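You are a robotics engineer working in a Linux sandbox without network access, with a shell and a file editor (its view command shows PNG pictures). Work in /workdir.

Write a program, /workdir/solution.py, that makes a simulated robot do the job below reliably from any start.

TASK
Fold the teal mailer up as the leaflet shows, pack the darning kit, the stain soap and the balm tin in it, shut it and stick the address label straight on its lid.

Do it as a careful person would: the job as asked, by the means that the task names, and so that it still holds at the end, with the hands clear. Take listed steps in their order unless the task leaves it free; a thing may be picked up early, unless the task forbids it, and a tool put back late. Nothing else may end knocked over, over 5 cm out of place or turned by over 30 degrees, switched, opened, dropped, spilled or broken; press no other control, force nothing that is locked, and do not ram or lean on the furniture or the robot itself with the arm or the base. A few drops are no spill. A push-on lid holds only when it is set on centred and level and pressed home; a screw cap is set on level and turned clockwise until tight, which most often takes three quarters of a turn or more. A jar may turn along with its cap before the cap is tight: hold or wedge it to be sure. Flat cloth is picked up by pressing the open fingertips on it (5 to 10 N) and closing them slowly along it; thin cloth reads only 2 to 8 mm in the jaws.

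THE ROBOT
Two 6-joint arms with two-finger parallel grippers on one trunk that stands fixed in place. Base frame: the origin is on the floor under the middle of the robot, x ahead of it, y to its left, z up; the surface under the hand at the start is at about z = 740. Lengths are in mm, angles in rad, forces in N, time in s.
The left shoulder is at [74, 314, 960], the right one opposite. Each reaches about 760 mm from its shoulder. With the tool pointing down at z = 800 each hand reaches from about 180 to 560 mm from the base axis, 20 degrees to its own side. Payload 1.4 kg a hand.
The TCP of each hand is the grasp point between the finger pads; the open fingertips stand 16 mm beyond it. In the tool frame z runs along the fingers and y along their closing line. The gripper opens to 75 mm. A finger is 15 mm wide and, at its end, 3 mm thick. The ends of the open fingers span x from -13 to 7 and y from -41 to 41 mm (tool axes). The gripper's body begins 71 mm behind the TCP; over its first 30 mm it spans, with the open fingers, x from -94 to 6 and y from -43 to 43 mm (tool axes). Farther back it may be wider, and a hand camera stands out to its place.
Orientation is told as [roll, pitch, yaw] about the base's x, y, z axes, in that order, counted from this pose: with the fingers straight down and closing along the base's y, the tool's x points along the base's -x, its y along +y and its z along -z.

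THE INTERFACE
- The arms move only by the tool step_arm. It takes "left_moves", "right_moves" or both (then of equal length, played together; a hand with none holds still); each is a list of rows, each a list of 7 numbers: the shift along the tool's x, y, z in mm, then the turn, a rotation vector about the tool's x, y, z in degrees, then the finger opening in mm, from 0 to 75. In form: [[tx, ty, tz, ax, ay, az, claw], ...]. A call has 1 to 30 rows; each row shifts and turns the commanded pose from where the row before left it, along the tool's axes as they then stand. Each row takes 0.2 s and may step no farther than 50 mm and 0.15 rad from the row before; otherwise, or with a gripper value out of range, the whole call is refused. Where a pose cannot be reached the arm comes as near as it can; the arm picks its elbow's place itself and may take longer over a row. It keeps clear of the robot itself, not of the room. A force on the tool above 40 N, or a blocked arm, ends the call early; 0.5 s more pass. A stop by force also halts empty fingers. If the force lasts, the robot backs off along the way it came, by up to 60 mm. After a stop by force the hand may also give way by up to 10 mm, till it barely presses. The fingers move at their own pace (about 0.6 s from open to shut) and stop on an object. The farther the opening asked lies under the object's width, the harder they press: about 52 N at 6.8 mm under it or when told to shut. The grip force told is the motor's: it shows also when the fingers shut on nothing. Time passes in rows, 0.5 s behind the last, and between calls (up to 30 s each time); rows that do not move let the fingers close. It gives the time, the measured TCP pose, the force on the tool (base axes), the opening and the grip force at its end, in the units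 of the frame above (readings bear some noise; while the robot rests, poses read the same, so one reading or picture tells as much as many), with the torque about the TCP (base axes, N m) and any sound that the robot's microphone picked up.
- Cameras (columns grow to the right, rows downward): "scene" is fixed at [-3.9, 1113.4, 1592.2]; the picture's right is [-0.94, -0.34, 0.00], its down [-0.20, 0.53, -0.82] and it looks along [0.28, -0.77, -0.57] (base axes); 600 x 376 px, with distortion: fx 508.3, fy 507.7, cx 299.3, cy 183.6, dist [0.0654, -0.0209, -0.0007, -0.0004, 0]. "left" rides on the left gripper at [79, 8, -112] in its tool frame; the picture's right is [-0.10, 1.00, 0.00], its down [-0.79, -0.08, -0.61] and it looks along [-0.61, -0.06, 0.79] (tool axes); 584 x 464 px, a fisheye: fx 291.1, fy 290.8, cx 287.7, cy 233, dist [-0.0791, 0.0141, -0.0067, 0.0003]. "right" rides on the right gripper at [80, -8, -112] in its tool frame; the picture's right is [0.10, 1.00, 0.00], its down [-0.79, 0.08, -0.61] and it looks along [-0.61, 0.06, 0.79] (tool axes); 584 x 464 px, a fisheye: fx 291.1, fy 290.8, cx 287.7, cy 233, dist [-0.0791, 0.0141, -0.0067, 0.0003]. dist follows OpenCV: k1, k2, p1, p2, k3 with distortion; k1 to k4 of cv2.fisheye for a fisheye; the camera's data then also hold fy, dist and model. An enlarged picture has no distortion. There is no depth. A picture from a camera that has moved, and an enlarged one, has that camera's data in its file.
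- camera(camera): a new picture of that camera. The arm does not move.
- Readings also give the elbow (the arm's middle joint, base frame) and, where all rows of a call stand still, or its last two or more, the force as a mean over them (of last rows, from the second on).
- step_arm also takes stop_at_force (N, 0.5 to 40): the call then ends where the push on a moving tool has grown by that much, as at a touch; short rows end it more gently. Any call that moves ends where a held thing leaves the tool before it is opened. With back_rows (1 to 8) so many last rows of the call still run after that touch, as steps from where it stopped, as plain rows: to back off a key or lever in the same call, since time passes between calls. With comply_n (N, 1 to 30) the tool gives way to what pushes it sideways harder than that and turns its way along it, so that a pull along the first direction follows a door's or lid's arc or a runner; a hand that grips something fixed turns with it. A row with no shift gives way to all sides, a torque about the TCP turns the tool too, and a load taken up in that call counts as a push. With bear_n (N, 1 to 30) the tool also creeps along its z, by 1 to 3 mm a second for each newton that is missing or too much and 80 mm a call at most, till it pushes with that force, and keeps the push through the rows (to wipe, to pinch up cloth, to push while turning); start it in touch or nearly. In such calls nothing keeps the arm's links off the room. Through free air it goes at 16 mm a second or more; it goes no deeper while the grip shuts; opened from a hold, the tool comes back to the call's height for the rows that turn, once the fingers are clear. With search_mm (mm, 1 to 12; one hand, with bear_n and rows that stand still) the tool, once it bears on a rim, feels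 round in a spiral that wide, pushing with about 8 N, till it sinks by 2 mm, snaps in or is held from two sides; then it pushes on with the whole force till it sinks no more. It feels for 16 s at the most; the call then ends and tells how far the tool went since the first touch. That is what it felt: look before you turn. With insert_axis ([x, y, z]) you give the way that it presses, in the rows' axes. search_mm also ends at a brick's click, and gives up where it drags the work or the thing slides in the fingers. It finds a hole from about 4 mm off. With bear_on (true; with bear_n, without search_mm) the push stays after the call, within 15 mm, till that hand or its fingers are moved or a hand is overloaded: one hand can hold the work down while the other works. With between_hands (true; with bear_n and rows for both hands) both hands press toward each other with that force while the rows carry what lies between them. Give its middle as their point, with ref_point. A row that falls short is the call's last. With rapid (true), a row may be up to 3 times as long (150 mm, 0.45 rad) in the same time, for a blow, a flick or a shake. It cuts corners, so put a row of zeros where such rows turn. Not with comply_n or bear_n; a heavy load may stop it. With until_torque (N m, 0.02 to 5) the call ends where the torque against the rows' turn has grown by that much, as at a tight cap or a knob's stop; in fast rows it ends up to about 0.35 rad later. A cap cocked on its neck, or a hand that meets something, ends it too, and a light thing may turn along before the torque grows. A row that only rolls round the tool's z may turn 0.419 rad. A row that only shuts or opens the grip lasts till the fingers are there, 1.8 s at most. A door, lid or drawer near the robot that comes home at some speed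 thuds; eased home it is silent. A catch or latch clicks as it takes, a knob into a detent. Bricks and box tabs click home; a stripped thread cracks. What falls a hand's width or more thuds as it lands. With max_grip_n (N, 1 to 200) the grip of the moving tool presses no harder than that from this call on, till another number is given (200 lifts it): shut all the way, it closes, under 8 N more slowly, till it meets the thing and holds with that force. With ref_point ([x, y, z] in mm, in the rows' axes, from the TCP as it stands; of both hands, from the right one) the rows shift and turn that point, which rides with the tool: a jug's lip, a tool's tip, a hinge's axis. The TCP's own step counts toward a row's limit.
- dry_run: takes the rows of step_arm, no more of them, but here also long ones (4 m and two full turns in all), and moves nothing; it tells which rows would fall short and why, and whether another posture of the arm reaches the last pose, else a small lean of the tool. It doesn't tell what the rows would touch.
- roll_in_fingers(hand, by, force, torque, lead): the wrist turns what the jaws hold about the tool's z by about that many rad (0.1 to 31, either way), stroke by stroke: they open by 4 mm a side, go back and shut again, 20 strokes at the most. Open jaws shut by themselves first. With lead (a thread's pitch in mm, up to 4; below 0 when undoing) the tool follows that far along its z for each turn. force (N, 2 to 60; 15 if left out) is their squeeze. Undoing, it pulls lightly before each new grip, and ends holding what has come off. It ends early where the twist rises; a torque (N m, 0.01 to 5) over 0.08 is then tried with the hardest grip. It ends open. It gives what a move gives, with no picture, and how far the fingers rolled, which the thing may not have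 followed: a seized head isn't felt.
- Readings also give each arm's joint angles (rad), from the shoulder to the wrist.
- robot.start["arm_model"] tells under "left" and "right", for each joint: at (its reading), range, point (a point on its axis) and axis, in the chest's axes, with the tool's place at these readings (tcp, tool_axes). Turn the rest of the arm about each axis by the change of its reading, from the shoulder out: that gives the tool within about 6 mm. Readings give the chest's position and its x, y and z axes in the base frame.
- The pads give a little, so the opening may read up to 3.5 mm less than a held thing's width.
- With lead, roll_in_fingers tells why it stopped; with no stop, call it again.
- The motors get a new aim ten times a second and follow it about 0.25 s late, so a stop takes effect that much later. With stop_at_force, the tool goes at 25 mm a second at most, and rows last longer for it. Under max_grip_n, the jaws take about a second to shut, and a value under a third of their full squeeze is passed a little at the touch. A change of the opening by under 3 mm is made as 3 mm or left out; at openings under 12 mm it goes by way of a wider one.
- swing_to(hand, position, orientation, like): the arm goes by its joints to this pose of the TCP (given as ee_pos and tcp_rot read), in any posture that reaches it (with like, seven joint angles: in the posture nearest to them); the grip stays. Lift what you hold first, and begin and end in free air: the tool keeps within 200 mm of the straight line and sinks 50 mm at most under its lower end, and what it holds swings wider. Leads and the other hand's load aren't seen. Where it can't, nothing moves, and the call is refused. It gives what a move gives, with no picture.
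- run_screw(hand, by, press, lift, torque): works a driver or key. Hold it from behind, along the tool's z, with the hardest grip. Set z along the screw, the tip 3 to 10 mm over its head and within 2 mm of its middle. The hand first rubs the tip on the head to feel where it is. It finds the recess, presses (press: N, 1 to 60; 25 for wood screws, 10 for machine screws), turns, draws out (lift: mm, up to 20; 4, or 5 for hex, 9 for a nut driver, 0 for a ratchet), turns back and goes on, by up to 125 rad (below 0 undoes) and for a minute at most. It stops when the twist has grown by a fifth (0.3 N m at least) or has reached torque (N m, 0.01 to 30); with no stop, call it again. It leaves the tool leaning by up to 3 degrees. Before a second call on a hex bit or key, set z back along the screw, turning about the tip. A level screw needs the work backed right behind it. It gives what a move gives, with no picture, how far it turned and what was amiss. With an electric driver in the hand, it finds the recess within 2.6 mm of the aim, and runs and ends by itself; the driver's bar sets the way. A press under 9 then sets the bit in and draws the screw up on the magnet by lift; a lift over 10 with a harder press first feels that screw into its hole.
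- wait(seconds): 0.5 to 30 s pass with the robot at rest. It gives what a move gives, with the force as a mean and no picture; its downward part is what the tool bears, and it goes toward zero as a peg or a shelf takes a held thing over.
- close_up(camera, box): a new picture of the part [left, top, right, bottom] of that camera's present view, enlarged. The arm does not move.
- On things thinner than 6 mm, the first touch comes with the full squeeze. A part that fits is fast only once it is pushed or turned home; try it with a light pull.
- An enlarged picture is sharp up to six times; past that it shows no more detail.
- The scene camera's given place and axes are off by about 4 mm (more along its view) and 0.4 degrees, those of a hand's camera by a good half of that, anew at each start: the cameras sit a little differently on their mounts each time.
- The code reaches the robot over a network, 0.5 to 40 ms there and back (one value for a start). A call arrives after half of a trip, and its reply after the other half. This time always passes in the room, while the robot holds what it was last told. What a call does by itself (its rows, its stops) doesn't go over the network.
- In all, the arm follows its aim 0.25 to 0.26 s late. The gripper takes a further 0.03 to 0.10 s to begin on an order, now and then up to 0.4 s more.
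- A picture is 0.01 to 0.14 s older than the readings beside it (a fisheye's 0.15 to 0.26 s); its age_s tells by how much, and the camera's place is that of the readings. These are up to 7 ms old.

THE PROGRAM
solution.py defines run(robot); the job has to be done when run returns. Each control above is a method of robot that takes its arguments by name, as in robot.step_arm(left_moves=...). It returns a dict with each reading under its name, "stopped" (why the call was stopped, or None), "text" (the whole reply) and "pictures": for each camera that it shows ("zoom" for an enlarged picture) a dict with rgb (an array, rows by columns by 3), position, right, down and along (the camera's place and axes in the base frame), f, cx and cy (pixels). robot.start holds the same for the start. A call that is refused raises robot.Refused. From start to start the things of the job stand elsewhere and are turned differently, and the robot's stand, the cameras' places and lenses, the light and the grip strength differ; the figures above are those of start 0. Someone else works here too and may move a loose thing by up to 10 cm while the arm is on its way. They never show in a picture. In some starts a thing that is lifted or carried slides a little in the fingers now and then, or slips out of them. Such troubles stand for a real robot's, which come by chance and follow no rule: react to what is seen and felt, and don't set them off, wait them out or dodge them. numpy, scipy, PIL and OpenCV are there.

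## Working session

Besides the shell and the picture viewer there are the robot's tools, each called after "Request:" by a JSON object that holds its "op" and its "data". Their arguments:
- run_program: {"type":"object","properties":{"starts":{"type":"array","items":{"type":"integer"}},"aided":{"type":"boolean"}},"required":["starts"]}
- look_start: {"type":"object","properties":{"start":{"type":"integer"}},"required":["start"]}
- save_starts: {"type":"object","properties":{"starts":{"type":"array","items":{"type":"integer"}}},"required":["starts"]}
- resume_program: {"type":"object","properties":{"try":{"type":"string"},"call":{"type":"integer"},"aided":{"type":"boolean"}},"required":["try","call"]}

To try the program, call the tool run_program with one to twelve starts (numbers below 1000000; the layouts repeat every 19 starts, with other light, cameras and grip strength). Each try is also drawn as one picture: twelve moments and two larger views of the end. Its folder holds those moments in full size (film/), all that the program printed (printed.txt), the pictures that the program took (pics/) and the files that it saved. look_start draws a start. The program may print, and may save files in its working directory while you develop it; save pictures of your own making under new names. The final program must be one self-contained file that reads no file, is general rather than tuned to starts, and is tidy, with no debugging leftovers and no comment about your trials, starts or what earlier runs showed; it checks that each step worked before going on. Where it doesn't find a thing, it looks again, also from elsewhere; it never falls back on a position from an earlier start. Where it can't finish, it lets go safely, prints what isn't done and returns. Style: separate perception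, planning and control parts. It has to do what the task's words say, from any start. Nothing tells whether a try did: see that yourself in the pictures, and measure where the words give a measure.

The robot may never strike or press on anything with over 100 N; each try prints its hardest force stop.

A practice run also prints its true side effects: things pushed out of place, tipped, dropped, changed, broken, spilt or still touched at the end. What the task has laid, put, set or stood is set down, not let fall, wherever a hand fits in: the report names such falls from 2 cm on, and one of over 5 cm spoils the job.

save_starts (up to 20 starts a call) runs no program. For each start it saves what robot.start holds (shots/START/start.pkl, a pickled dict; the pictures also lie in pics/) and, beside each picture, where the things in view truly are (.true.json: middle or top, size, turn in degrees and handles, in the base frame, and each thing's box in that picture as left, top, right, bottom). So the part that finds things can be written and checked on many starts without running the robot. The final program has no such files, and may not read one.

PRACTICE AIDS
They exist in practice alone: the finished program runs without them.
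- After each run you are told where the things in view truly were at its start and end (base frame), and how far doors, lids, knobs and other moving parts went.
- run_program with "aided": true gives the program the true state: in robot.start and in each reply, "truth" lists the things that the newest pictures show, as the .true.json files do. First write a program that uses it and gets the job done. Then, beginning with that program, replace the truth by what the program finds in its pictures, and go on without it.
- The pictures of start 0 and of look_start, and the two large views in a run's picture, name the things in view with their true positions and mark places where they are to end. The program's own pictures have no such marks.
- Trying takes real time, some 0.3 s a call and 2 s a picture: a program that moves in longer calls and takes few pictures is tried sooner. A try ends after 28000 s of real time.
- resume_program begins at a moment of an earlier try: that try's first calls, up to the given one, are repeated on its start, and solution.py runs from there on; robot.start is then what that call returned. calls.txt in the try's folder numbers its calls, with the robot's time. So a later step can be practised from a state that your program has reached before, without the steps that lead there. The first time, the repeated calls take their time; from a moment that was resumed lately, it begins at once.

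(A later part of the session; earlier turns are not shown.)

```bash
cd /workdir && cat src/arms.py src/worker.py src/job.py
```

```text
import re
import numpy as np
from geom import *
from plans import *

SHORTFALL = re.compile(r'(left|right) hand out of reach.*?row (\d+).*?short by ([\d.]+) mm and ([\d.]+) rad')
AIMS_RESET = 'commanded pose is now the measured one'


class Stopped(Trouble):
    """The robot has ended a move early."""


class Arm:
    """One arm: its readings, its commanded pose, and the calibration between read and true poses.

    The calibration holds six joint offsets (degrees), the shift and turn of the arm's foot and
    the shift and turn of the camera on its mount (mm, degrees).
    """
    SAG = np.radians([0, 0.08, 0.12, 0.3, 0, 0])
    STIFFNESS = vec(80, 80, 80, 10, 10, 10)
    STRETCHED = 0.45

    def __init__(self, name, start):
        self.name = name
        self.chain = Chain(start['arm_model'][name], np.array(start['chest position']))
        self.limits = self.chain.range + (0.04, -0.04)
        self.limits[2, 0] = self.STRETCHED
        self.calibration = np.zeros(18)
        self.update(start)
        self.set_command(self.read)
        self.opening, self.in_doubt = self.width, False

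    def update(self, reply):
        n = self.name
        self.read = pose(reply[n + '_ee_pos'], from_rpy(reply[n + '_tcp_rot']))
        self.q = self.chain.ik(self.read, np.array(reply[n + '_joint angles'])[Chain.USED], 4)[0]
        self.joints, self.width = reply[n + '_joint angles'], reply[n + '_gripper_width']
        self.grip = reply[n + '_grasp_force']

    def sag(self, q):
        """How far the joints give beyond their readings under the arm's own weight."""
        T, P, A = self.chain.frames(q)
        weights = [(12, (P[1] + P[2]) / 2), (10, (P[2] + P[3]) / 2), (4.5, (P[3] + P[4]) / 2),
                   (4, P[5]), (7, apply(T, (-40, 0, -100)))]
        torque = np.zeros(6)
        for j in (1, 2, 3):
            for w, c in weights[j - 1:]:
                torque[j] += w * (A[j][1] * (c - P[j])[0] - A[j][0] * (c - P[j])[1]) / 1000
        return self.SAG * torque

    def foot(self, c):
        p = self.chain.point[0]
        R = exp_rot(np.radians(c[9:12]))
        return pose(p - R @ p + c[6:9], R)

    def true_at(self, q, calibration=None, sag=None):
        c = self.calibration if calibration is None else calibration
        return self.foot(c) @ self.chain.fk(q + np.radians(c[:6]) + (self.sag(q) if sag is None else sag))

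    def joints_for(self, T, seed):
        """Motor angles near the seed that put the tool truly at T, or as near as the limits allow, and the error."""
        c = self.calibration
        offset, T = np.radians(c[:6]), inv(self.foot(c)) @ T
        limits = self.limits + offset[:, None]
        q, error = self.chain.ik(T, seed + offset)
        if error > 1 or (q < limits[:, 0]).any() or (q > limits[:, 1]).any():
            q, error = self.chain.ik(T, seed + offset, limits=limits)
        return q - offset - self.sag(q), error

    def posture(self, T):
        """Motor angles for T, without the sag or the limits; None where it is too far."""
        q = self.chain.solve(inv(self.foot(self.calibration)) @ T)
        return None if q is None else q - np.radians(self.calibration[:6])

    @property
    def pose(self):
        return self.true_at(self.q)

    def lead(self, q, push):
        """How far the motors' aim has to lead for the fingertips to exert a force."""
        T, J = self.chain.jacobian(q)
        return J.T @ np.r_[push, np.cross(TIP * T[:3, 2], push)] / 1000 / self.STIFFNESS

    def set_command(self, T):
        self.command, self.command_q = T, self.chain.ik(T, self.q)[0]
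        self.push, self.aim = np.zeros(3), self.true_at(self.command_q)

    def settle(self, command, q, way):
        self.command, self.command_q = command, q
        self.aim, self.opening, self.push = way.T, way.opening, way.push

    def calibrate(self, calibration):
        self.calibration = calibration
        self.set_command(self.command)


def nearest_on_path(poses, T):
    between = [blend(A, B, s) for A, B in zip(poses, poses[1:]) for s in np.linspace(0, 1, 9)]
    return min(between, key=lambda P: np.hypot(*gap(P, T)))


class Mover:
    """Moves the hands along true poses in the base frame."""

    def __init__(self, robot):
        self.robot = robot
        self.arms = {h: Arm(h, robot.start) for h in SIDE}
        self.time = robot.start['time_s']
        self.clicks = 0

    def __getitem__(self, hand):
        return self.arms[hand]

    def take(self, reply):
        self.time = reply['time_s']
        self.clicks += sum(line.count('click') for line in reply['text'].split('\n') if line.startswith('heard'))
        for arm in self.arms.values():
            arm.update(reply)
        return reply

    def wait(self, seconds):
        """Lets time pass. After a stop the hands take up their aims again, but for one that was overloaded."""
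        stopped = self.take(self.robot.wait(seconds=float(np.clip(seconds, 0.5, 30))))['stopped'] or ''
        if AIMS_RESET in stopped:
            aims = {h: [(self[h].command_q, self.state(h))] for h in SIDE if f'({h} hand): the force' not in stopped}
            self.reset_aims()
            if aims:
                self.play(aims)

    def reset_aims(self):
        for arm in self.arms.values():
            arm.set_command(arm.read)

    def state(self, hand):
        arm = self[hand]
        return Way(arm.aim, arm.opening, arm.push)

    def rows_through(self, paths, speed, turn):
        """Rows of (motor angles, waypoint) through the waypoints, of which each hand has equally many."""
        rows = {h: [] for h in paths}
        at = {h: self.state(h) for h in paths}
        q = {h: self[h].command_q for h in paths}
        for ways in zip(*paths.values()):
            to = {h: (way if isinstance(way, Way) else Way(way)).after(at[h]) for h, way in zip(paths, ways)}
            seconds = max(max(*(gap(at[h].T, to[h].T) / vec(speed, turn)), abs(to[h].opening - at[h].opening) / 70,
                              np.linalg.norm(to[h].push - at[h].push) / 20) for h in paths)
            n = max(1, int(np.ceil(seconds * 5 - 0.01)))
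            for h in paths:
                a, b, arm = at[h], to[h], self[h]
                for s in np.arange(1, n + 1) / n:
                    way = a.toward(b, s)
                    q[h], error = arm.joints_for(way.T, q[h])
                    if error > 16:
                        raise Trouble(f'the {h} hand cannot reach {np.round(way.T[:3, 3])}')
                    led = q[h] + arm.lead(q[h], way.push)
                    rows[h].append((np.clip(led, *(arm.chain.range + (0.03, -0.03)).T), way))
            at = to
        return rows

    def refined(self, rows):
        """The rows, with those split that step farther than the robot allows."""
        out = {h: [] for h in rows}
        last = {h: self[h].command_q for h in rows}
        for row in zip(*rows.values()):
            row = dict(zip(rows, row))
            n = 1 + int(max(max(gap(self[h].chain.fk(last[h]), self[h].chain.fk(q)) / vec(46, 8.2))
                            for h, (q, _) in row.items()))
            for h, (q, way) in row.items():
                out[h] += [(last[h] + (q - last[h]) * (i + 1) / n, way) for i in range(n)]
                last[h] = q
        return out

    def send(self, rows, options):
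        """One call of up to 30 rows; gives the reply and the poses that were asked for."""
        poses = {h: [self[h].command] + [self[h].chain.fk(q) for q, _ in r] for h, r in rows.items()}
        moves = {}
        for h, P in poses.items():
            steps = [inv(A) @ B for A, B in zip(P, P[1:])]
            moves[h + '_moves'] = [[*np.round(np.r_[D[:3, 3], np.degrees(rotvec(D[:3, :3]))], 4).tolist(),
                                    round(float(np.clip(way.opening, 0, 75)), 1)]
                                   for D, (_, way) in zip(steps, rows[h])]
        return self.take(self.robot.step_arm(**moves, **options)), poses

    def fall_short(self, rows, poses, shortfalls):
        """Notes where the robot has left the aims, when it has cut a row short and dropped the rest; gives that row."""
        row = min(int(row) for _, row, _, _ in shortfalls)
        missing = {hand: vec(float(mm), np.degrees(float(rad))) for hand, _, mm, rad in shortfalls}
        for h, P in poses.items():
            arm, step = self[h], np.array(gap(P[row - 1], P[row]))
            share = 1 - np.clip(missing.get(h, np.zeros(2)) @ step / (step @ step + 1e-9), 0, 1)
            (q, before), (_, after) = ([(arm.command_q, self.state(h))] + rows[h])[row - 1:row + 1]
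            command = blend(P[row - 1], P[row], share)
            arm.settle(command, arm.chain.ik(command, q)[0], before.toward(after, share))
            arm.in_doubt |= h in missing
        return row

    def play(self, rows, rest=0, slack=6.0, **options):
        """Sends the rows and tells whether all ran; goes on where a held thing left or a row fell short by slack."""
        rows = {h: r + r[-1:] * rest for h, r in rows.items()}
        resumed = 0
        while len(next(iter(rows.values()))):
            rows = self.refined(rows)
            reply, poses = self.send({h: r[:30] for h, r in rows.items()}, options)
            stopped, shortfalls = reply['stopped'] or '', SHORTFALL.findall(reply['text'])
            idle = {h: (self[h].command_q, self.state(h)) for h in SIDE if h not in rows}
            if AIMS_RESET in stopped:
                done = int((re.findall(r'row (\d+)', stopped) or [30])[0])
                self.reset_aims()
                for h, r in rows.items():
                    self[h].opening = r[:max(done, 1)][-1][1].opening
                if 'left the tool' not in stopped or resumed > 3:
                    if idle:
                        self.play({h: [row] for h, row in idle.items()})
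                    return False
                rows.update({h: [row] * len(next(iter(rows.values()))) for h, row in idle.items()})
            elif shortfalls:
                done = self.fall_short(rows, poses, shortfalls)
                if resumed > 15 or any(max(float(mm), 90 * float(rad)) > slack for _, _, mm, rad in shortfalls):
                    return False
                if done >= len(next(iter(rows.values()))) - rest:
                    rows = {h: [(self[h].command_q, r[-1][1])] * max(rest, 1) for h, r in rows.items()}
                    done = 0
            elif stopped or 'out of reach' in reply['text']:
                for h, P in poses.items():
                    self[h].set_command(nearest_on_path(P, self[h].read))
                    self[h].in_doubt = True
                return False
            else:
                for h, r in rows.items():
                    self[h].settle(poses[h][-1], *r[:30][-1])
                rows = {h: r[30:] for h, r in rows.items()}
                continue
            resumed += 1
            rows = {h: r[min(done, len(r) - 1):] for h, r in rows.items()}
        return True

    def move(self, paths, speed=150, turn=36, rest=0, **options):
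        """Straight lines through each hand's waypoints, at speed (mm/s) and turn (degrees/s) at the most."""
        paths = {h: p if isinstance(p, list) else [p] for h, p in paths.items()}
        if not self.play(self.rows_through(paths, speed, turn), rest, 35, **options):
            raise Stopped(f'the {" and ".join(paths)} hand was stopped on its way')

    def go(self, hand, path, **options):
        self.move({hand: path}, **options)

    def press(self, hand, force, rest=2):
        """Bears down with that force, or with as much of it as the robot allows."""
        self.play(self.rows_through({hand: [Way(push=(0, 0, -force))]}, 60, 20), rest)

    def swing(self, hand, postures, opening=None, rest=0):
        """Goes by the joints through the postures."""
        arm, rows = self[hand], []
        opening = arm.opening if opening is None else opening
        for a, b in zip([arm.command_q] + postures, postures):
            P = arm.chain.fk(np.linspace(a, b, 11))
            n = 1 + int((np.array([gap(A, B) for A, B in zip(P, P[1:])]) * 10 / (40, 7.8)).max())
            rows += [(q, Way(arm.true_at(q), opening, np.zeros(3))) for q in np.linspace(a, b, n + 1)[1:]]
        if not self.play({hand: rows}, rest):
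            raise Stopped(f'the {hand} arm was stopped on its way')
        if arm.in_doubt or (gap(arm.read, arm.command) > vec(25, 8)).any():
            self.confirm_aim(arm)

    def confirm_aim(self, arm):
        """Tells the robot an arm's aim outright, since rows only add to an aim that it may have changed."""
        try:
            self.take(self.robot.swing_to(hand=arm.name, position=arm.command[:3, 3].tolist(), like=list(arm.joints),
                                          orientation=[float(a) for a in to_rpy(arm.command[:3, :3])]))
            arm.in_doubt = False
        except self.robot.Refused:
            pass
import numpy as np
from geom import *
from mailer import *
from arms import *
from body import *
from outline import *
from things import *
from eyes import *
from room import *
from plans import *
from stages import *

LYING = (8, 8, 1, 0.2, 0.2, 4)
SHOVED = (50, 50, 1, 0.2, 0.2, 15)
TIPPED = (10, 10, 6, 3, 6, 4)


class Worker:
    """Gets about and looks round."""

    def __init__(self, robot):
        self.mover = Mover(robot)
        self.eyes = Eyes(robot, self.mover)
        self.room = Room()
        self.places, self.stage = {}, None

    def router(self, hand, opening=None, margin=0.0):
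        other = self.mover[OTHER[hand]]
        opening = self.mover[hand].opening if opening is None else opening
        return Router(self.mover[hand], opening, taken_up(other, other.q, other.command_q, other.width),
                      [(T, half + margin) for T, half in self.room.blocks()])

    def travel(self, hand, goal, opening=None, rest=0, margin=0.0):
        """Takes the hand through free air to a pose or a posture; margin makes room for what it holds."""
        arm = self.mover[hand]
        if goal.shape == (4, 4):
            seed = arm.posture(goal)
            q, error = arm.joints_for(goal, arm.command_q if seed is None else seed)
            if error > 12:
                raise Trouble(f'the {hand} hand cannot reach {np.round(goal[:3, 3])}')
            goal = q
        widest = max(arm.opening, opening or 0)
        for attempt in range(3):
            router = self.router(hand, widest, margin)
            try:
                return self.mover.swing(hand, router.route(arm.command_q, goal, 15 * attempt), opening, rest)
            except Stopped:
                if attempt == 2:
                    raise

    def rest(self, hand):
        """Takes the hand up and out of the way."""
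        self.travel(hand, pose((270, SIDE[hand] * 400, TABLE + 230), DOWN))

    def at(self, hand, ways):
        return placed(self.room.mailer.T, hand, ways)

    def follow(self, hand, ways, **options):
        """Straight through ways that are given in the mailer's frame."""
        self.mover.go(hand, self.at(hand, ways), **options)

    def reach(self, hand, ways, **options):
        """Through free air to the first of the ways in the mailer's frame, then straight through the others."""
        self.travel(hand, self.at(hand, ways[0]).T, ways[0].opening)
        self.follow(hand, ways[1:] or ways, **options)

    def back_off(self, hand, opening, distance):
        """Stops pushing, opens the jaws and draws the hand back along its fingers."""
        self.mover.go(hand, [Way(push=NO_PUSH), Way(opening=opening), self.mover[hand].aim @ pose((0, 0, -distance))])

    def pinch(self, hand, least, most):
        """Shuts the jaws; tells whether they hold something of the expected thickness."""
        self.mover.go(hand, Way(opening=0), rest=3)
        return least < self.mover[hand].width < most

    def expect(self, folds=None, T=None):
        self.room.mailer = self.room.mailer.changed(T, folds)

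    def fold(self, name):
        return self.room.mailer.folds[name]

    def view_from(self, hand, target, distances, slopes, near=None, shun=(), size=45.0):
        """A picture of the target from a free posture, near the given one and away from the shunned eyes."""
        router = self.router(hand)
        near = self.mover[hand].q if near is None else near
        points = (vantage_points(router, target, distances, slopes, size=size)
                  or vantage_points(router, target, distances, slopes, 1800, 1, size)
                  or vantage_points(router, target, (200, 480), (25, 90), 900, size=size))
        points.sort(key=lambda p: router.distance(p[0], near)
                    + sum(3 * max(0, 160 - np.linalg.norm(p[1] - eye)) for eye in shun))
        for q, _ in points[:3]:
            try:
                self.travel(hand, q, rest=2)
                return self.eyes.take(hand)
            except Trouble:
                continue
        raise Trouble(f'the {hand} hand finds no place to look from')

    def accept(self, fit, spread):
        T = fit.mailer.T
        self.room.mailer = fit.mailer if spread is TIPPED else fit.mailer.changed(pose(T[:3, 3], rot(EZ, heading(T))))
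        return fit

    def inspect(self, hand, loose=None, near=None, spread=LYING, target=(0, 0, 50), slopes=(35, 80)):
        """Finds the mailer anew, with the loose folds, from near a way that the hand is about to take."""
        guess, views, loose = self.room.mailer, [], loose or {}
        if spread is not TIPPED:
            guess = guess.changed(levelled(guess.T))
        near = None if near is None else self.mover[hand].posture(self.at(hand, near).T)
        for attempt in range(4):
            far = 70 * (attempt > 1)
            views.append(self.view_from(hand, apply(guess.T, target), (260 + far, 340 + far), slopes, near,
                                        [view.pose[:3, 3] for view in views]))
            fit = fit_mailer(views, guess, spread, loose)
            if fit.support < 0.7 and spread is not TIPPED:
                fit = max(fit, fit_mailer(views, guess, SHOVED, loose), key=lambda f: f.support)
            if fit.support > 0.8 - 0.06 * attempt and fit.doubt[[0, 1, 5]].max() < 1 + 0.2 * attempt:
                return self.accept(fit, spread)
        raise Trouble('the mailer does not look as it should')

    def approach(self, starts, loose=None, margin=0.0):
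        """Takes the hands to where their ways start, and makes sure from there that the free mailer has not moved."""
        first = next(iter(starts))
        for attempt in range(4):
            for hand in reversed(starts):
                self.travel(hand, self.at(hand, starts[hand]).T, starts[hand].opening, 2 * (hand == first), margin)
            fit = Fit([self.eyes.take(first)], self.room.mailer, (3, 3, 1, 0.2, 0.2, 1.5), loose or {}, reach=12.0)
            if fit.support > 0.6 - 0.1 * attempt:
                return self.accept(fit, LYING)
            self.inspect(first, loose, starts[first])
        raise Trouble('the mailer does not stay where it is')
from functools import partial
from packing import *
from closing import *
from labelling import *


class Job(Packer, Closer, Labeller):
    def side(self, hand):
        return [partial(step, hand) for step in (self.fold_ears, self.raise_flap, self.roll_wall, self.lock_wall)]

    def parts(self):
        """The parts of the job in their order, each with its steps."""
        return {'finding the things': [self.survey, self.make_room],
                'raising the back wall': [self.drag_blank, self.grip_lid, self.crease_back_wall],
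                'raising the front wall': [self.raise_front_wall],
                'folding the left wall': self.side('left'),
                'folding the right wall': [self.change_hands, *self.side('right')],
                'packing the three items': [self.pack],
                'shutting the lid': [self.crease_tuck, self.fold_wings, self.shut_lid],
                'sticking the label on': [self.stick_label, self.smooth_label]}

    def withdraw(self, hand):
        """Lets go of the mailer and draws the hand out of it."""
        arm = self.mover[hand]
        self.mover.go(hand, Way(arm.pose, push=NO_PUSH), speed=60, rest=1, max_grip_n=200)
        if self.router(hand).clearance(arm.command_q[None])[0] < 20:
            self.back_off(hand, min(arm.width + 25, 75), 70)

    def let_go(self):
        """Puts down what is carried and takes the hands clear, as far as that can be done."""
        for action in (self.put_back, *(partial(step, hand) for hand in SIDE for step in (self.withdraw, self.rest))):
            try:
                action()
            except (Trouble, self.mover.robot.Refused) as trouble:
                print(f'While letting go: {trouble}.')


def run(robot):
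    job = Job(robot)
    to_do = job.parts()
    try:
        for part, steps in list(to_do.items()):
            for step in steps:
                step()
            del to_do[part]
    except (Trouble, robot.Refused) as trouble:
        print(f'Stopped: {trouble}. Not done: {", ".join(to_do)}.')
        job.let_go()
    else:
        print('The mailer is folded, packed, shut and labelled.')
```

```bash
cd /workdir && cat src/stages.py src/room.py src/mailer.py && cat hooks.py offline.py
```

```text
from functools import partial
from itertools import product
import numpy as np
from geom import *
from mailer import *
from body import *
from plans import *
from room import *

WALLS_UP = {'front': 88, 'back': 88, 'left back ear': -35, 'right back ear': -35}


def side_done(hand):
    return {f'{hand} {part}': 90 for part in ('front ear', 'back ear', 'outer', 'top', 'inner')}


BOX_UP = WALLS_UP | side_done('left') | side_done('right')


def postures_for(arm, ways):
    """The postures along ways, the motors' aims for them and the widest opening; None where one of them is too far."""
    ways = [w for w in ways if w.T is not None]
    postures = [arm.posture(w.T) for w in ways]
    if any(q is None for q in postures):
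        return None
    aims = [q + arm.lead(q, w.push) if w.push is not None and w.push.any() else q for q, w in zip(postures, ways)]
    return np.array(postures), np.array(aims), max(w.opening or 0 for w in ways)


def outline_balls(mailer):
    points = [apply(T, np.linspace(outline, np.roll(outline, -1, 0), 4)[:-1].reshape(-1, 3))
              for T, (_, _, _, outline) in zip(mailer.poses(), PANELS.values())]
    points = np.vstack(points)
    return np.c_[points, np.full(len(points), 4.0)][None]


class Stage:
    """A part of the job, as far as it matters for where the mailer has to lie.

    Each scene names the folds and the ways of one hand or both; two hands have equally many ways, or one has only one.
    Where room is short, the part may have another form that takes its place.
    """

    def __init__(self, nominal, *scenes, otherwise=None):
        self.nominal, self.otherwise = vec(*nominal), otherwise
        self.scenes = [(Mailer(np.eye(4), folds), ways) for folds, ways in scenes]
        self.shapes = [(outline_balls(mailer), mailer.blocks()[2:5]) for mailer, _ in self.scenes]

    def outline(self, T, index=0):
        balls = self.shapes[index][0]
        return np.concatenate([apply(T, balls[..., :3]), balls[..., 3:]], -1)

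    def balls(self, arms, T):
        """All that the arms and the mailer take up."""
        found = [self.outline(T, i) for i in range(len(self.scenes))]
        for hand, local in (part for _, ways in self.scenes for part in ways.items()):
            if postures := postures_for(arms[hand], placed(T, hand, local)):
                found.append(arm_balls(arms[hand], *postures[::2]))
        return np.vstack([balls.reshape(-1, 4) for balls in found])

    def room(self, arms, T, blocks, floor=-np.inf):
        """The least room (mm) that is left anywhere with the mailer at T; gives up early under floor."""
        least = np.inf
        for index, (_, ways) in enumerate(self.scenes):
            least = min(least, clear_of_blocks(self.outline(T, index), blocks)[0] - 6)
            lid, others = [(T @ B, half) for B, half in self.shapes[index][1]], None
            for hand, local in ways.items():
                arm, postures = arms[hand], postures_for(arms[hand], placed(T, hand, local))
                if postures is None:
                    return -300.0
                q, aims, opening = postures
                balls = arm_balls(arm, q, opening)
                least = min(least, clear_of_robot(arm, aims, opening).min(), clear_of_blocks(balls, blocks).min() - 4,
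                            clear_of_blocks(balls[:, HAND_BALLS:], lid).min() + 4)
                if others is not None:
                    least = min(least, clear_of_balls(balls, others).min() - 20)
                others = taken_up(arm, *postures) if len(q) == 1 else balls
            if least < floor:
                break
        return least if least > 10 or not self.otherwise else max(least, self.otherwise.room(arms, T, blocks, floor))

    def place(self, arms, blocks, start, allowed=None):
        """The pose near the nominal one that leaves enough room, also on the way there from start."""
        here = vec(*start[:2, 3], heading(start))
        room_here = clear_of_blocks(self.outline(start), blocks)[0]

        def merit(p, best=-np.inf):
            T = lying(*p)
            cost = 0.04 * np.linalg.norm((p - self.nominal) * (1, 1, 3))
            if allowed is not None and not allowed(T):
                return -np.inf
            swept = np.concatenate([self.outline(lying(*(here + s * (p - here)))) for s in (0.2, 0.4, 0.6, 0.8)])
            on_the_way = clear_of_blocks(swept, blocks).min() + max(0, 14 - room_here)
            return min(self.room(arms, T, blocks, best + cost), on_the_way, 14) - cost

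        random = np.random.default_rng(0)
        best = max((merit(p), i, p) for i, p in enumerate((self.nominal, here)))
        for k in range(0 if best[0] > 13 else 260):
            centre, width = (self.nominal, 1.0) if k < 90 else (best[2], 0.5 - 0.0017 * k)
            p = centre + random.normal(size=3) * (50, 60, 16) * width
            best = max(best, (merit(p, best[0]), k + 2, p))
        return lying(*best[2])


def flat(*groups):
    return [way for group in groups for way in group]


def scoop_scenes(pin):
    raising = [raise_lid_way(a) for a in (10, 35, 65, 80)] + [lid_way(82, 8)]
    return (({}, {'right': backstop_ways()[3:4], 'left': scoop_ways()}),
            ({}, {'right': pin_base_ways(pin)[3:], 'left': raising}))


def side_scenes(hand, hold, folds):
    """The scenes in which a hand folds the ears and rolls the wall on its side, while the other one holds."""
    other = OTHER[hand]
    ears = flat(*ear_ways('front')[:2], *ear_ways('back', hand == 'right')[:2])[::2]
    wall = flat(under_flap_ways(hand), *raise_flap_ways(), roll_ways()[::2],
                [wall_way(15, 20), wall_way(92), wall_top_way(70, 20)])
    return [(folds, {other: [hold], hand: ears}), (folds, {other: [hold], hand: wall}),
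            (folds, {other: [Way(tipped_for(hand) @ hold.T)]})]


def tipped_for(hand):
    """How the holding hand tips the mailer to lift this hand's flap, in the holding hand's mirrored frame."""
    return pose((8, 0, 46)) if hand == 'left' else hinge((0, 104.5, 0), EX, -12)


def holding(way, force):
    return Way(way.T, way.opening, (0, 0, -force))


def make_stages():
    wing_in, wing_twist, wing_out = wing_twist_ways()
    wing = flat(wing_in, wing_twist[1::2], wing_out[-1:], wing_fold_ways()[0][:1], wing_fold_ways()[1][1::2])
    knee = knee_ways(44, 42)
    packing = [Way(spot @ item_way(leans[0], z).T, 56) for spot, leans in PACKING.values() for z in (0, 80)]
    drags = [({}, {hand: drag_ways(55, notch)[::2] for hand in SIDE}) for notch in (False, True)]
    rocked_front = [Way(rocked(26) @ front_way(0, 24, back=back).T, 75) for back in (70, 0)]
    return {
        'drag': Stage((0, 0, 0), *drags),
        'scoop': Stage((332, 10, 13), *scoop_scenes(0), otherwise=Stage((332, 10, 13), *scoop_scenes(21))),
        'upright': Stage((415, 5, 14),
                         ({'back': 62}, {'left': [Way(pose((8, 0, 0)) @ lid_way(62, 4).T), lid_way(106, 8)]})),
        'back': Stage((425, 5, -20),
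                      ({'back': 141, 'lid': 7}, {'left': [lid_way(141, 7), lid_way(154, 1)],
                                                 'right': [press_back_way(138, 50), press_back_way(154, force=30)]})),
        'front': Stage((400, 10, 33),
                       ({'back': 88}, {'left': [lid_way(74, tilt=26)] * 2 + [lid_way(84, tilt=7), lid_way(88)],
                                       'right': rocked_front + [Way(rocked(7) @ front_way(65).T), front_way(88)]}),
                       (WALLS_UP, {'right': [front_way(88)], 'left': wing_back_ways()[2::3]})),
        'left': Stage((400, 10, -6), *side_scenes('left', holding(front_way(FRONT_HELD), 14), WALLS_UP)),
        'right': Stage((400, 62, 8), *side_scenes('right', holding(wall_hold_way(), 14), WALLS_UP | side_done('left'))),
        'pack': Stage((400, 100, -10), (BOX_UP, {'left': packing + [wall_hold_way(), wall_hold_way(100)]})),
        'tuck': Stage((428, 88, -10),
                      (BOX_UP, {'left': [holding(wall_hold_way(), 22)], 'right': flat(*tuck_twist_ways())})),
        'shut': Stage((402, 0, 0),
                      (BOX_UP | {'tuck': 45}, {'left': [holding(wall_hold_way(), 18)], 'right': wing}),
                      (BOX_UP | {'tuck': 45}, {'right': [wing_way(3, 178, 0)], 'left': wing}),
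                      (BOX_UP | {'tuck': 45, 'lid': 44}, {'right': [wing_way(44, 178, 0)], 'left': flat(*knee[:2])}),
                      (BOX_UP | {'tuck': 114, 'lid': 44}, {'left': knee[2][:1], 'right': wing_release_ways(44)[2:]}),
                      (BOX_UP | {'tuck': 100, 'lid': 70},
                       {'left': knee[2][1:] + lid_down_ways()[2:3] + [press_lid_way(90)]})),
    }


STAGES = make_stages()


def can_pull(start, goal):
    """Fingertips in the corners can only pull the blank toward its front; in the notches they can take it any way."""
    corners = [(64, 160, 0), (64, -160, 0)]
    pull = (apply(start, corners) - apply(goal, corners)) @ unit(start[:3, 0] + goal[:3, 0])
    return pull.min() > -3 and pull.max() > 5


def room_for(arms, hand, ways, blocks):
    """The least room (mm) that one hand has along ways, with the other one far off."""
    arm, postures = arms[hand], postures_for(arms[hand], ways)
    if postures is None:
        return -300.0
    q, aims, opening = postures
    return min(clear_of_robot(arm, aims, opening).min(), clear_of_blocks(arm_balls(arm, q, opening), blocks).min() + 2)


def best_drag(arms, start, goal, blocks):
    """The room that the hands have to drag the blank, and the ways of each for that."""
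    def room(hand, ways):
        return min(room_for(arms, hand, placed(start, hand, ways[:4]) + placed(goal, hand, ways[4:]), blocks), 10)
    best = -np.inf, None
    for notch in (False, True) if can_pull(start, goal) else (True,):
        if best[0] < 10:
            options = [drag_ways(turn, notch) for turn in (30, 55, 80)]
            ways = {hand: max(options, key=partial(room, hand)) for hand in SIDE}
            best = max(best, (min(room(hand, ways[hand]) for hand in SIDE), ways), key=lambda option: option[0])
    return best


def best_grip(arms, name, T, leans, blocks):
    """The lean and yaw of the left hand that suit an item at T best, or None."""
    turns = range(0, 360, 15) if name == 'balm tin' else (0, 180, 14, -14, 166, 194)
    best = 0, None
    for rank, lean in enumerate(leans):
        for yaw in turns:
            ways = placed(T, 'left', [item_way(lean, z, ITEMS[name][1] + 22, yaw) for z in (0, 65)])
            room = room_for(arms, 'left', ways, blocks)
            merit = min(room, 20) + 20 - 2 * rank - (0 if name == 'balm tin' else abs(wrap(yaw, 180)) / 2)
            if room > 0 and merit > best[0]:
                best = merit, (lean, yaw)
    return best[1]


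def best_label_grip(arms, room):
    """The right hand's grip on the label that leaves most room, both at the feeder and over the lid."""
    lid = room.mailer.T @ LABEL_ON_LID

    def merit(grip):
        pick = room_for(arms, 'right', placed(room.label, 'left', flat(*pick_label_ways(grip))), [TABLE_TOP])
        lay = room_for(arms, 'right', placed(lid, 'left', flat(*lay_label_ways(grip))), room.fixed())
        return min(pick, lay, 20) - abs(grip[0] - 47) / 10 - abs(grip[1] + 10) / 10

    grip = max(product((47, 55, 62), range(-30, 60, 10), (-1, 1)), key=merit)
    if merit(grip) < -12:
        raise Trouble('the label is out of reach')
    return grip


def place_for_scoop(arms, blocks, start):
    def allowed(goal):
        return np.allclose(start, goal, atol=0.01) or best_drag(arms, start, goal, blocks)[0] > 6
    stage = STAGES['scoop']
    goal = stage.place(arms, blocks, start, allowed)
    return goal if stage.room(arms, goal, blocks) > min(stage.room(arms, start, blocks) + 8, 10) else start


def plan_places(arms, room):
    """The mailer's pose for each stage, and balls round all that the work takes up."""
    T, places = room.mailer.T, {}
    busy = [STAGES['drag'].balls(arms, T)]
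    for name, stage in STAGES.items():
        if name != 'drag':
            goal = place_for_scoop(arms, room.fixed(), T) if name == 'scoop' else stage.place(arms, room.fixed(), T)
            busy += [stage.balls(arms, goal)] + [stage.outline(blend(T, goal, s))[0] for s in (0, 0.25, 0.5, 0.75)]
            places[name] = T = goal
    return places, np.vstack(busy)


def parking_spot(arms, room, name, lean, busy, blocks):
    """A spot on the bare table where an item can be set down with this lean, and taken up again for packing."""
    foot, best = arms['left'].chain.point[0], (-np.inf, None)
    busy = busy[busy[:, 2] - busy[:, 3] < TABLE + 60][None]
    for distance in range(280, 560, 30):
        for yaw in range(-12, 60, 5):
            T = lying(*(foot + distance * vec(cosd(yaw), sind(yaw), 0))[:2], yaw)
            footprint = apply(T, np.vstack([rectangle((size, size)) for size in (40, 100)]))
            if footprint[:, 0].min() < room.near or not is_bare(room.table, footprint):
                continue
            ways = placed(T, 'left', [item_way(a, z, 75) for a in (lean, PACKING[name][1][0]) for z in (0, 65)])
            merit = min(clear_of_blocks(busy, [item_block(name, T)])[0] - 10, room_for(arms, 'left', ways, blocks),
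                        clear_of_blocks(np.r_[T[:3, 3], 45][None, None], blocks)[0], 25)
            best = max(best, (merit - abs(distance - 420) / 40, T), key=lambda option: option[0])
    if best[1] is None:
        raise Trouble(f'there is no free spot for the {name}')
    return best[1]
import numpy as np
from geom import *
from mailer import *
from body import *
from things import *


def item_block(name, T):
    return T @ pose((0, 0, ITEMS[name][2] / 2)), np.array(ITEMS[name]) / 2


class Room:
    """What is known of the things on the table."""

    def __init__(self):
        self.mailer = self.label = self.feeder = None
        self.items, self.taken = {}, None
        self.table = self.near = self.far = None

    def place_label(self, T):
        self.label, self.feeder = T, T @ pose((FEEDER_BEHIND_LABEL, 0, -FEEDER[2]))

    def fixed(self):
        """Blocks round what must not be touched. Until the feeder is found, it may be anywhere."""
        leaflet = [(pose((self.far, 0, TABLE), rot(EY, 30)) @ pose((100, 0, 130)), vec(100, 900, 170))]
        if self.feeder is None:
            return leaflet + [(lying(500, 0, 0, 50), vec(500, 900, 50))]
        return leaflet + [(self.feeder @ pose((0, 0, FEEDER[2] / 2)), np.array(FEEDER) / 2 + 1)] + (
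            [] if self.label is None else [(self.label, np.array(LABEL) / 2 + 1)])

    def loose(self, but=None):
        return [item_block(name, T) for name, T in self.items.items() if name != but]

    def distance(self, name, balls):
        return clear_of_blocks(balls[None], [item_block(name, self.items[name])])[0]

    def blocks(self):
        return self.fixed() + self.loose() + self.mailer.blocks()


def looking(eye, target, side):
    """The tool's pose that puts its camera at eye, on the given side, with the target clear of the fingers."""
    R = tool_axes(target - eye, side) @ rot(EY, 15)
    return pose(eye - R @ vec(79, 0, -112), R)


def vantage_points(router, target, distances, slopes, count=260, seed=0, size=45.0):
    """Free postures from which the hand's camera sees a target of that size past the other arm: (motor angles, eye)."""
    random, found = np.random.default_rng(seed), []
    for _ in range(count):
        slope, around = random.uniform(*slopes), random.uniform(60, 300)
        outward = vec(cosd(slope) * cosd(around), cosd(slope) * sind(around), sind(slope))
        eye = target + random.uniform(*distances) * outward
        turn = random.uniform(70, 290)
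        q = router.arm.posture(looking(eye, target, vec(cosd(turn), sind(turn), 0.3)))
        if q is not None and router.arm.chain.margin(q) > 0.2:
            line = np.c_[np.linspace(eye, target, 8)[:-2], np.linspace(10, size, 6)]
            if clear_of_balls(line[None], router.others)[0] > 0:
                found.append((q, eye))
    if not found:
        return []
    room = router.clearance(np.array([q for q, _ in found]))
    return [(q, eye) for (q, eye), r in zip(found, room) if r > 30]


def most_varied(postures, count):
    """Postures that differ as much as can be, in an order that keeps the ways short."""
    weights, chosen = vec(1.5, 1, 1, 1.5, 1.5, 1), [postures[0]]
    while len(chosen) < min(count, len(postures)):
        chosen.append(max(postures, key=lambda q: min(np.linalg.norm((q - c) * weights) for c in chosen)))
    ordered = [chosen.pop(0)]
    while chosen:
        ordered.append(chosen.pop(int(np.argmin([np.linalg.norm(q - ordered[-1]) for q in chosen]))))
    return ordered
import numpy as np
from geom import *

CARD = 3.0


def both_halves(half):
    return half + [(x, -y) for x, y in half[::-1]]


def cut_pattern():
    """The blank's panels: name -> (parent, point on the crease, its axis, outline).

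    The mailer's frame lies under the middle of its base, x toward the lid and y to the left.
    """
    ear = [(65.5, 100), (66, 155), (70, 159), (113, 159), (127, 133), (129, 100)]
    wing = [(134, 92), (138, 107), (150, 123), (170, 139.5), (186, 149.5), (227, 150), (248, 92)]
    panels = {
        'base': (None, (0, 0), EY, both_halves([(-64, 103), (64, 103)])),
        'front': ('base', (-64, 0), EY, both_halves([(-121, 0.1), (-124, 7), (-131, 10), (-131, 100), (-64, 100)])),
        'back': ('base', (64, 0), -EY, both_halves([(64, 100), (132.5, 100)])),
        'lid': ('back', (132.5, 0), -EY, both_halves([(132.5, 92), (255, 92)])),
        'tuck': ('lid', (255, 0), -EY, both_halves([(255, 87), (296, 87), (310, 81), (316, 67)])),
    }
    for side, s in SIDE.items():
        for name, parent, y, outline in (
                ('front ear', 'front', 100, [(-x, y) for x, y in ear]),
                ('back ear', 'back', 100, ear),
                ('wing', 'lid', 92, wing),
                ('outer', 'base', 103, [(-64, 103), (-64, 171), (64, 171), (64, 103)]),
                ('top', side + ' outer', 171, [(-62, 171), (-62, 178), (62, 178), (62, 171)]),
                ('inner', side + ' top', 178, [(-60, 178), (-58, 242.6), (58, 242.6), (60, 178)])):
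            panels[f'{side} {name}'] = (parent, (0, s * y), s * EX, [(x, s * y) for x, y in outline])
    return {name: (parent, vec(*point, CARD / 2), axis, np.array([(*p, CARD / 2) for p in outline], float))
            for name, (parent, point, axis, outline) in panels.items()}


PANELS = cut_pattern()


def panel_pose(name, folds):
    """Where the folds (degrees, by panel) take a panel of the flat blank."""
    parent, point, axis, _ = PANELS[name]
    if parent is None:
        return np.eye(4)
    return panel_pose(parent, folds) @ hinge(point, axis, folds.get(name, 0.0))


class Mailer:
    """The mailer's pose and the angles of its folds."""

    def __init__(self, T, folds=None):
        self.T, self.folds = T, {name: 0.0 for name in PANELS} | (folds or {})

    def changed(self, T=None, folds=None):
        return Mailer(self.T if T is None else T, self.folds | (folds or {}))

    def poses(self):
        poses = {None: self.T}
        for name, (parent, point, axis, _) in PANELS.items():
            poses[name] = poses[parent] @ hinge(point, axis, self.folds[name])
        return np.array([poses[name] for name in PANELS])

    def blocks(self):
        """Each panel as a thin block: (pose of its middle, half sizes)."""
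        blocks = []
        for T, (_, _, _, outline) in zip(self.poses(), PANELS.values()):
            low, high = outline.min(0), outline.max(0)
            blocks.append((T @ pose((low + high) / 2), (high - low + (0, 0, CARD)) / 2))
        return blocks
LAST = 20
LET_GO = True
_cal = Eyes.calibrate
def _calibrate(s, sightings, blank):
    T, size = _cal(s, sightings, blank); U = SPY.thing('teal mailer')
    say('calib', len(sightings), 'worst', np.sort(size)[-3:], 'gauge', _err(T, U))
    if U is not None: SPY.G = T @ inv(U)
    return T, size
Eyes.calibrate = _calibrate
def _dump(v): return dict(name=v.name, rgb=v.rgb, pose=v.pose, clear=v.clear > .5, f=v.f, centre=v.centre, dist=v.dist, fisheye=v.fisheye)
_acc = Worker.accept; NFIT = [0]
def _accept(s, fit, spread):
    U = SPY.thing('teal mailer'); f = SPY.folds(); NFIT[0] += 1
    say('  fit%d c%d v%d sup %.2f n%d' % (NFIT[0], SPY.calls, len(fit.views), fit.support, fit.hits.sum()), 'err', _err(fit.mailer.T, U),
        ' '.join('%s%.0f~%.0f/%s' % (_abbr(k), fit.mailer.folds[k], d, '%.0f' % f[k] if k in f else '?') for k, d in zip(fit.loose, fit.doubt[6:])), _where()[8:44])
    return _acc(s, fit, spread)
Worker.accept = _accept
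_fm = fit_mailer; NFM = [0]
def fit_mailer(views, guess, spread, loose):
    fit = _fm(views, guess, spread, loose)
    if SPY.job.room.feeder is not None:
        NFM[0] += 1; pickle.dump(dict(views=[_dump(v) for v in views], guess=(guess.T, guess.folds), spread=spread, loose=loose, fit=(fit.mailer.T, fit.mailer.folds), truth=(SPY.thing('teal mailer'), SPY.folds())), open('look%03d.pkl' % SPY.calls, 'wb'))
        if fit.support < .8 or fit.doubt[[0, 1, 5]].max() > 1: say('   weak c%d v%d sup %.2f' % (SPY.calls, len(views), fit.support), fit.doubt[[0, 1, 5]])
    return fit
_li = Packer.look_at_item
def _look_at_item(s, name, view=None):
    d = _li(s, name, view); say('  item', name, 'moved %.0f' % d, 'err', _err(s.room.items[name], SPY.thing(name), 180)); return d
Packer.look_at_item = _look_at_item
_pi = Worker.pinch
def _pinch(s, hand, a, b):
    r = _pi(s, hand, a, b); say('  pinch', hand, s.mover[hand].width, r); return r
Worker.pinch = _pinch
def after(job, spy, i):
    r = job.room
    if i == 0: say('far %.0f' % (r.far - apply(r.mailer.T, (316, 0, 0))[0]), 'label', _err(r.label, spy.thing('address label')), *['| ' + _err(T, spy.thing(n), 180) for n, T in r.items.items()])
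    if i == 1: say('  places', *['%s %.0f,%.0f,%.0f' % (k, *T[:2, 3], heading(T)) for k, T in job.places.items()])
def failed(job, spy):
    job.eyes.close_up(apply(job.room.mailer.T, (0, 0, 60)), 260)
    for h in SIDE: job.eyes.take(h)
VERBOSE = open('/workdir/verbose.txt').read().split() if os.path.exists('/workdir/verbose.txt') else []
_mv = Mover.move
def _move(s, paths, *a, **k):
    try: _mv(s, paths, *a, **k)
    finally:
        names = [f.name for f in traceback.extract_stack()]
        if any(v in names for v in VERBOSE):
            U = SPY.thing('teal mailer'); U = inv(SPY.job.room.mailer.T if U is None else U); line = [f.lineno for f in traceback.extract_stack() if f.name in VERBOSE][-1]
            say('    @%d c%d' % (line, SPY.calls), *['%s tip%s lag%s a%.0f w%.1f' % (h[0], np.round(apply(U @ s[h].pose, (0, 0, 16))), np.round(apply(U @ s[h].pose, (0, 0, 16)) - apply(U @ s[h].aim, (0, 0, 16))), gap(s[h].pose, s[h].aim)[1], s[h].width) for h in paths], SPY.brief()[5:])
Mover.move = _move
if os.path.exists('/tmp/x.py'): exec(open('/tmp/x.py').read())
if SPY.job.places:
    for _k, _s in STAGES.items(): SPY.job.places.setdefault(_k, lying(*_s.nominal))
_fsol = fit_solid
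def fit_solid(views, name, T, *a, **k):
    R, m = _fsol(views, name, T, *a, **k)
    pickle.dump(dict(views=[dict(_dump(v), table=v.table) for v in views], name=name, T=T, a=a, k=k, fit=(R, m), truth=SPY.all.get('address label' if name == 'label' else name), G=SPY.G), open('solid%03d.pkl' % SPY.calls, 'wb'))
    if name == 'label' and SPY.job.places and m > 2: say('  label c%d misfit %.1f' % (SPY.calls, m), None if R is None else (np.round((inv(T) @ R)[:3, 3], 1), np.degrees(rotvec((inv(T) @ R)[:3, :3])), np.round(R[:3, 3]), round(heading(R), 1)), 'true', [(apply(SPY.G, t['centre']).round(), t['yaw'] + 90 + round(heading(SPY.G), 1), t['tilt']) for t in [SPY.all.get('address label')] if t], _where()[:40])
    return R, m

_fol = fit_on_lid
def fit_on_lid(view, lid, corners, T, spread):
    R, m = _fol(view, lid, corners, T, spread); t = SPY.all.get('address label')
    pickle.dump(dict(view=_dump(view), lid=lid, corners=corners, T=T, spread=spread, truth=t, G=SPY.G, box=SPY.thing('teal mailer')), open('lid%03d.pkl' % SPY.calls, 'wb'))
    say('  label c%d onlid misfit %.1f' % (SPY.calls, m), None if R is None else (np.round((inv(T) @ R)[:3, 3], 1), np.degrees(rotvec((inv(T) @ R)[:3, :3]))), 'eye', apply(inv(lid), view.pose[:3, 3]).round(),
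        'true in box', apply(inv(SPY.thing('teal mailer')) @ SPY.G, t['centre']).round(), t['yaw'] - SPY.all['teal mailer']['yaw'], t['tilt'])
    return R, m
_fbe = fold_by_edge
def fold_by_edge(view, mailer, name, *a, **k):
    r = _fbe(view, mailer, name, *a, **k); say('  edge', name, r, SPY.folds().get(name)); return r
import sys,pickle,glob,numpy as np,cv2
sys.path.insert(0,'/workdir/src')
from things import *; from room import *; from arms import *
np.set_printoptions(precision=1,suppress=True,linewidth=220)
def view_of(d,table=None):
    v=View(dict(rgb=d['rgb'],right=d['pose'][:3,0],down=d['pose'][:3,1],along=d['pose'][:3,2],position=d['pose'][:3,3],f=d['f'][0],fy=d['f'][1],cx=d['centre'][0],cy=d['centre'][1],dist=d['dist'],model='fisheye' if d['fisheye'] else ''))
    v.clear=np.float32(d['clear']); v.name=d['name']; v.table=None if table is None else table.get(v.name); return v
def rundir(n): return glob.glob('/workdir/runs/%03d_*'%n)[0]
def load(run,index):
    s=pickle.load(open(glob.glob(f'/workdir/runs/{run}/state%02d.pkl'%index)[0],'rb')); A={h:Arm(h,s['start']) for h in SIDE}
    for h,v in s['arms'].items(): vars(A[h]).update(v)
    r=Room(); vars(r).update(s['room']); r.mailer=Mailer(*s['mailer']); return A,r,s
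```

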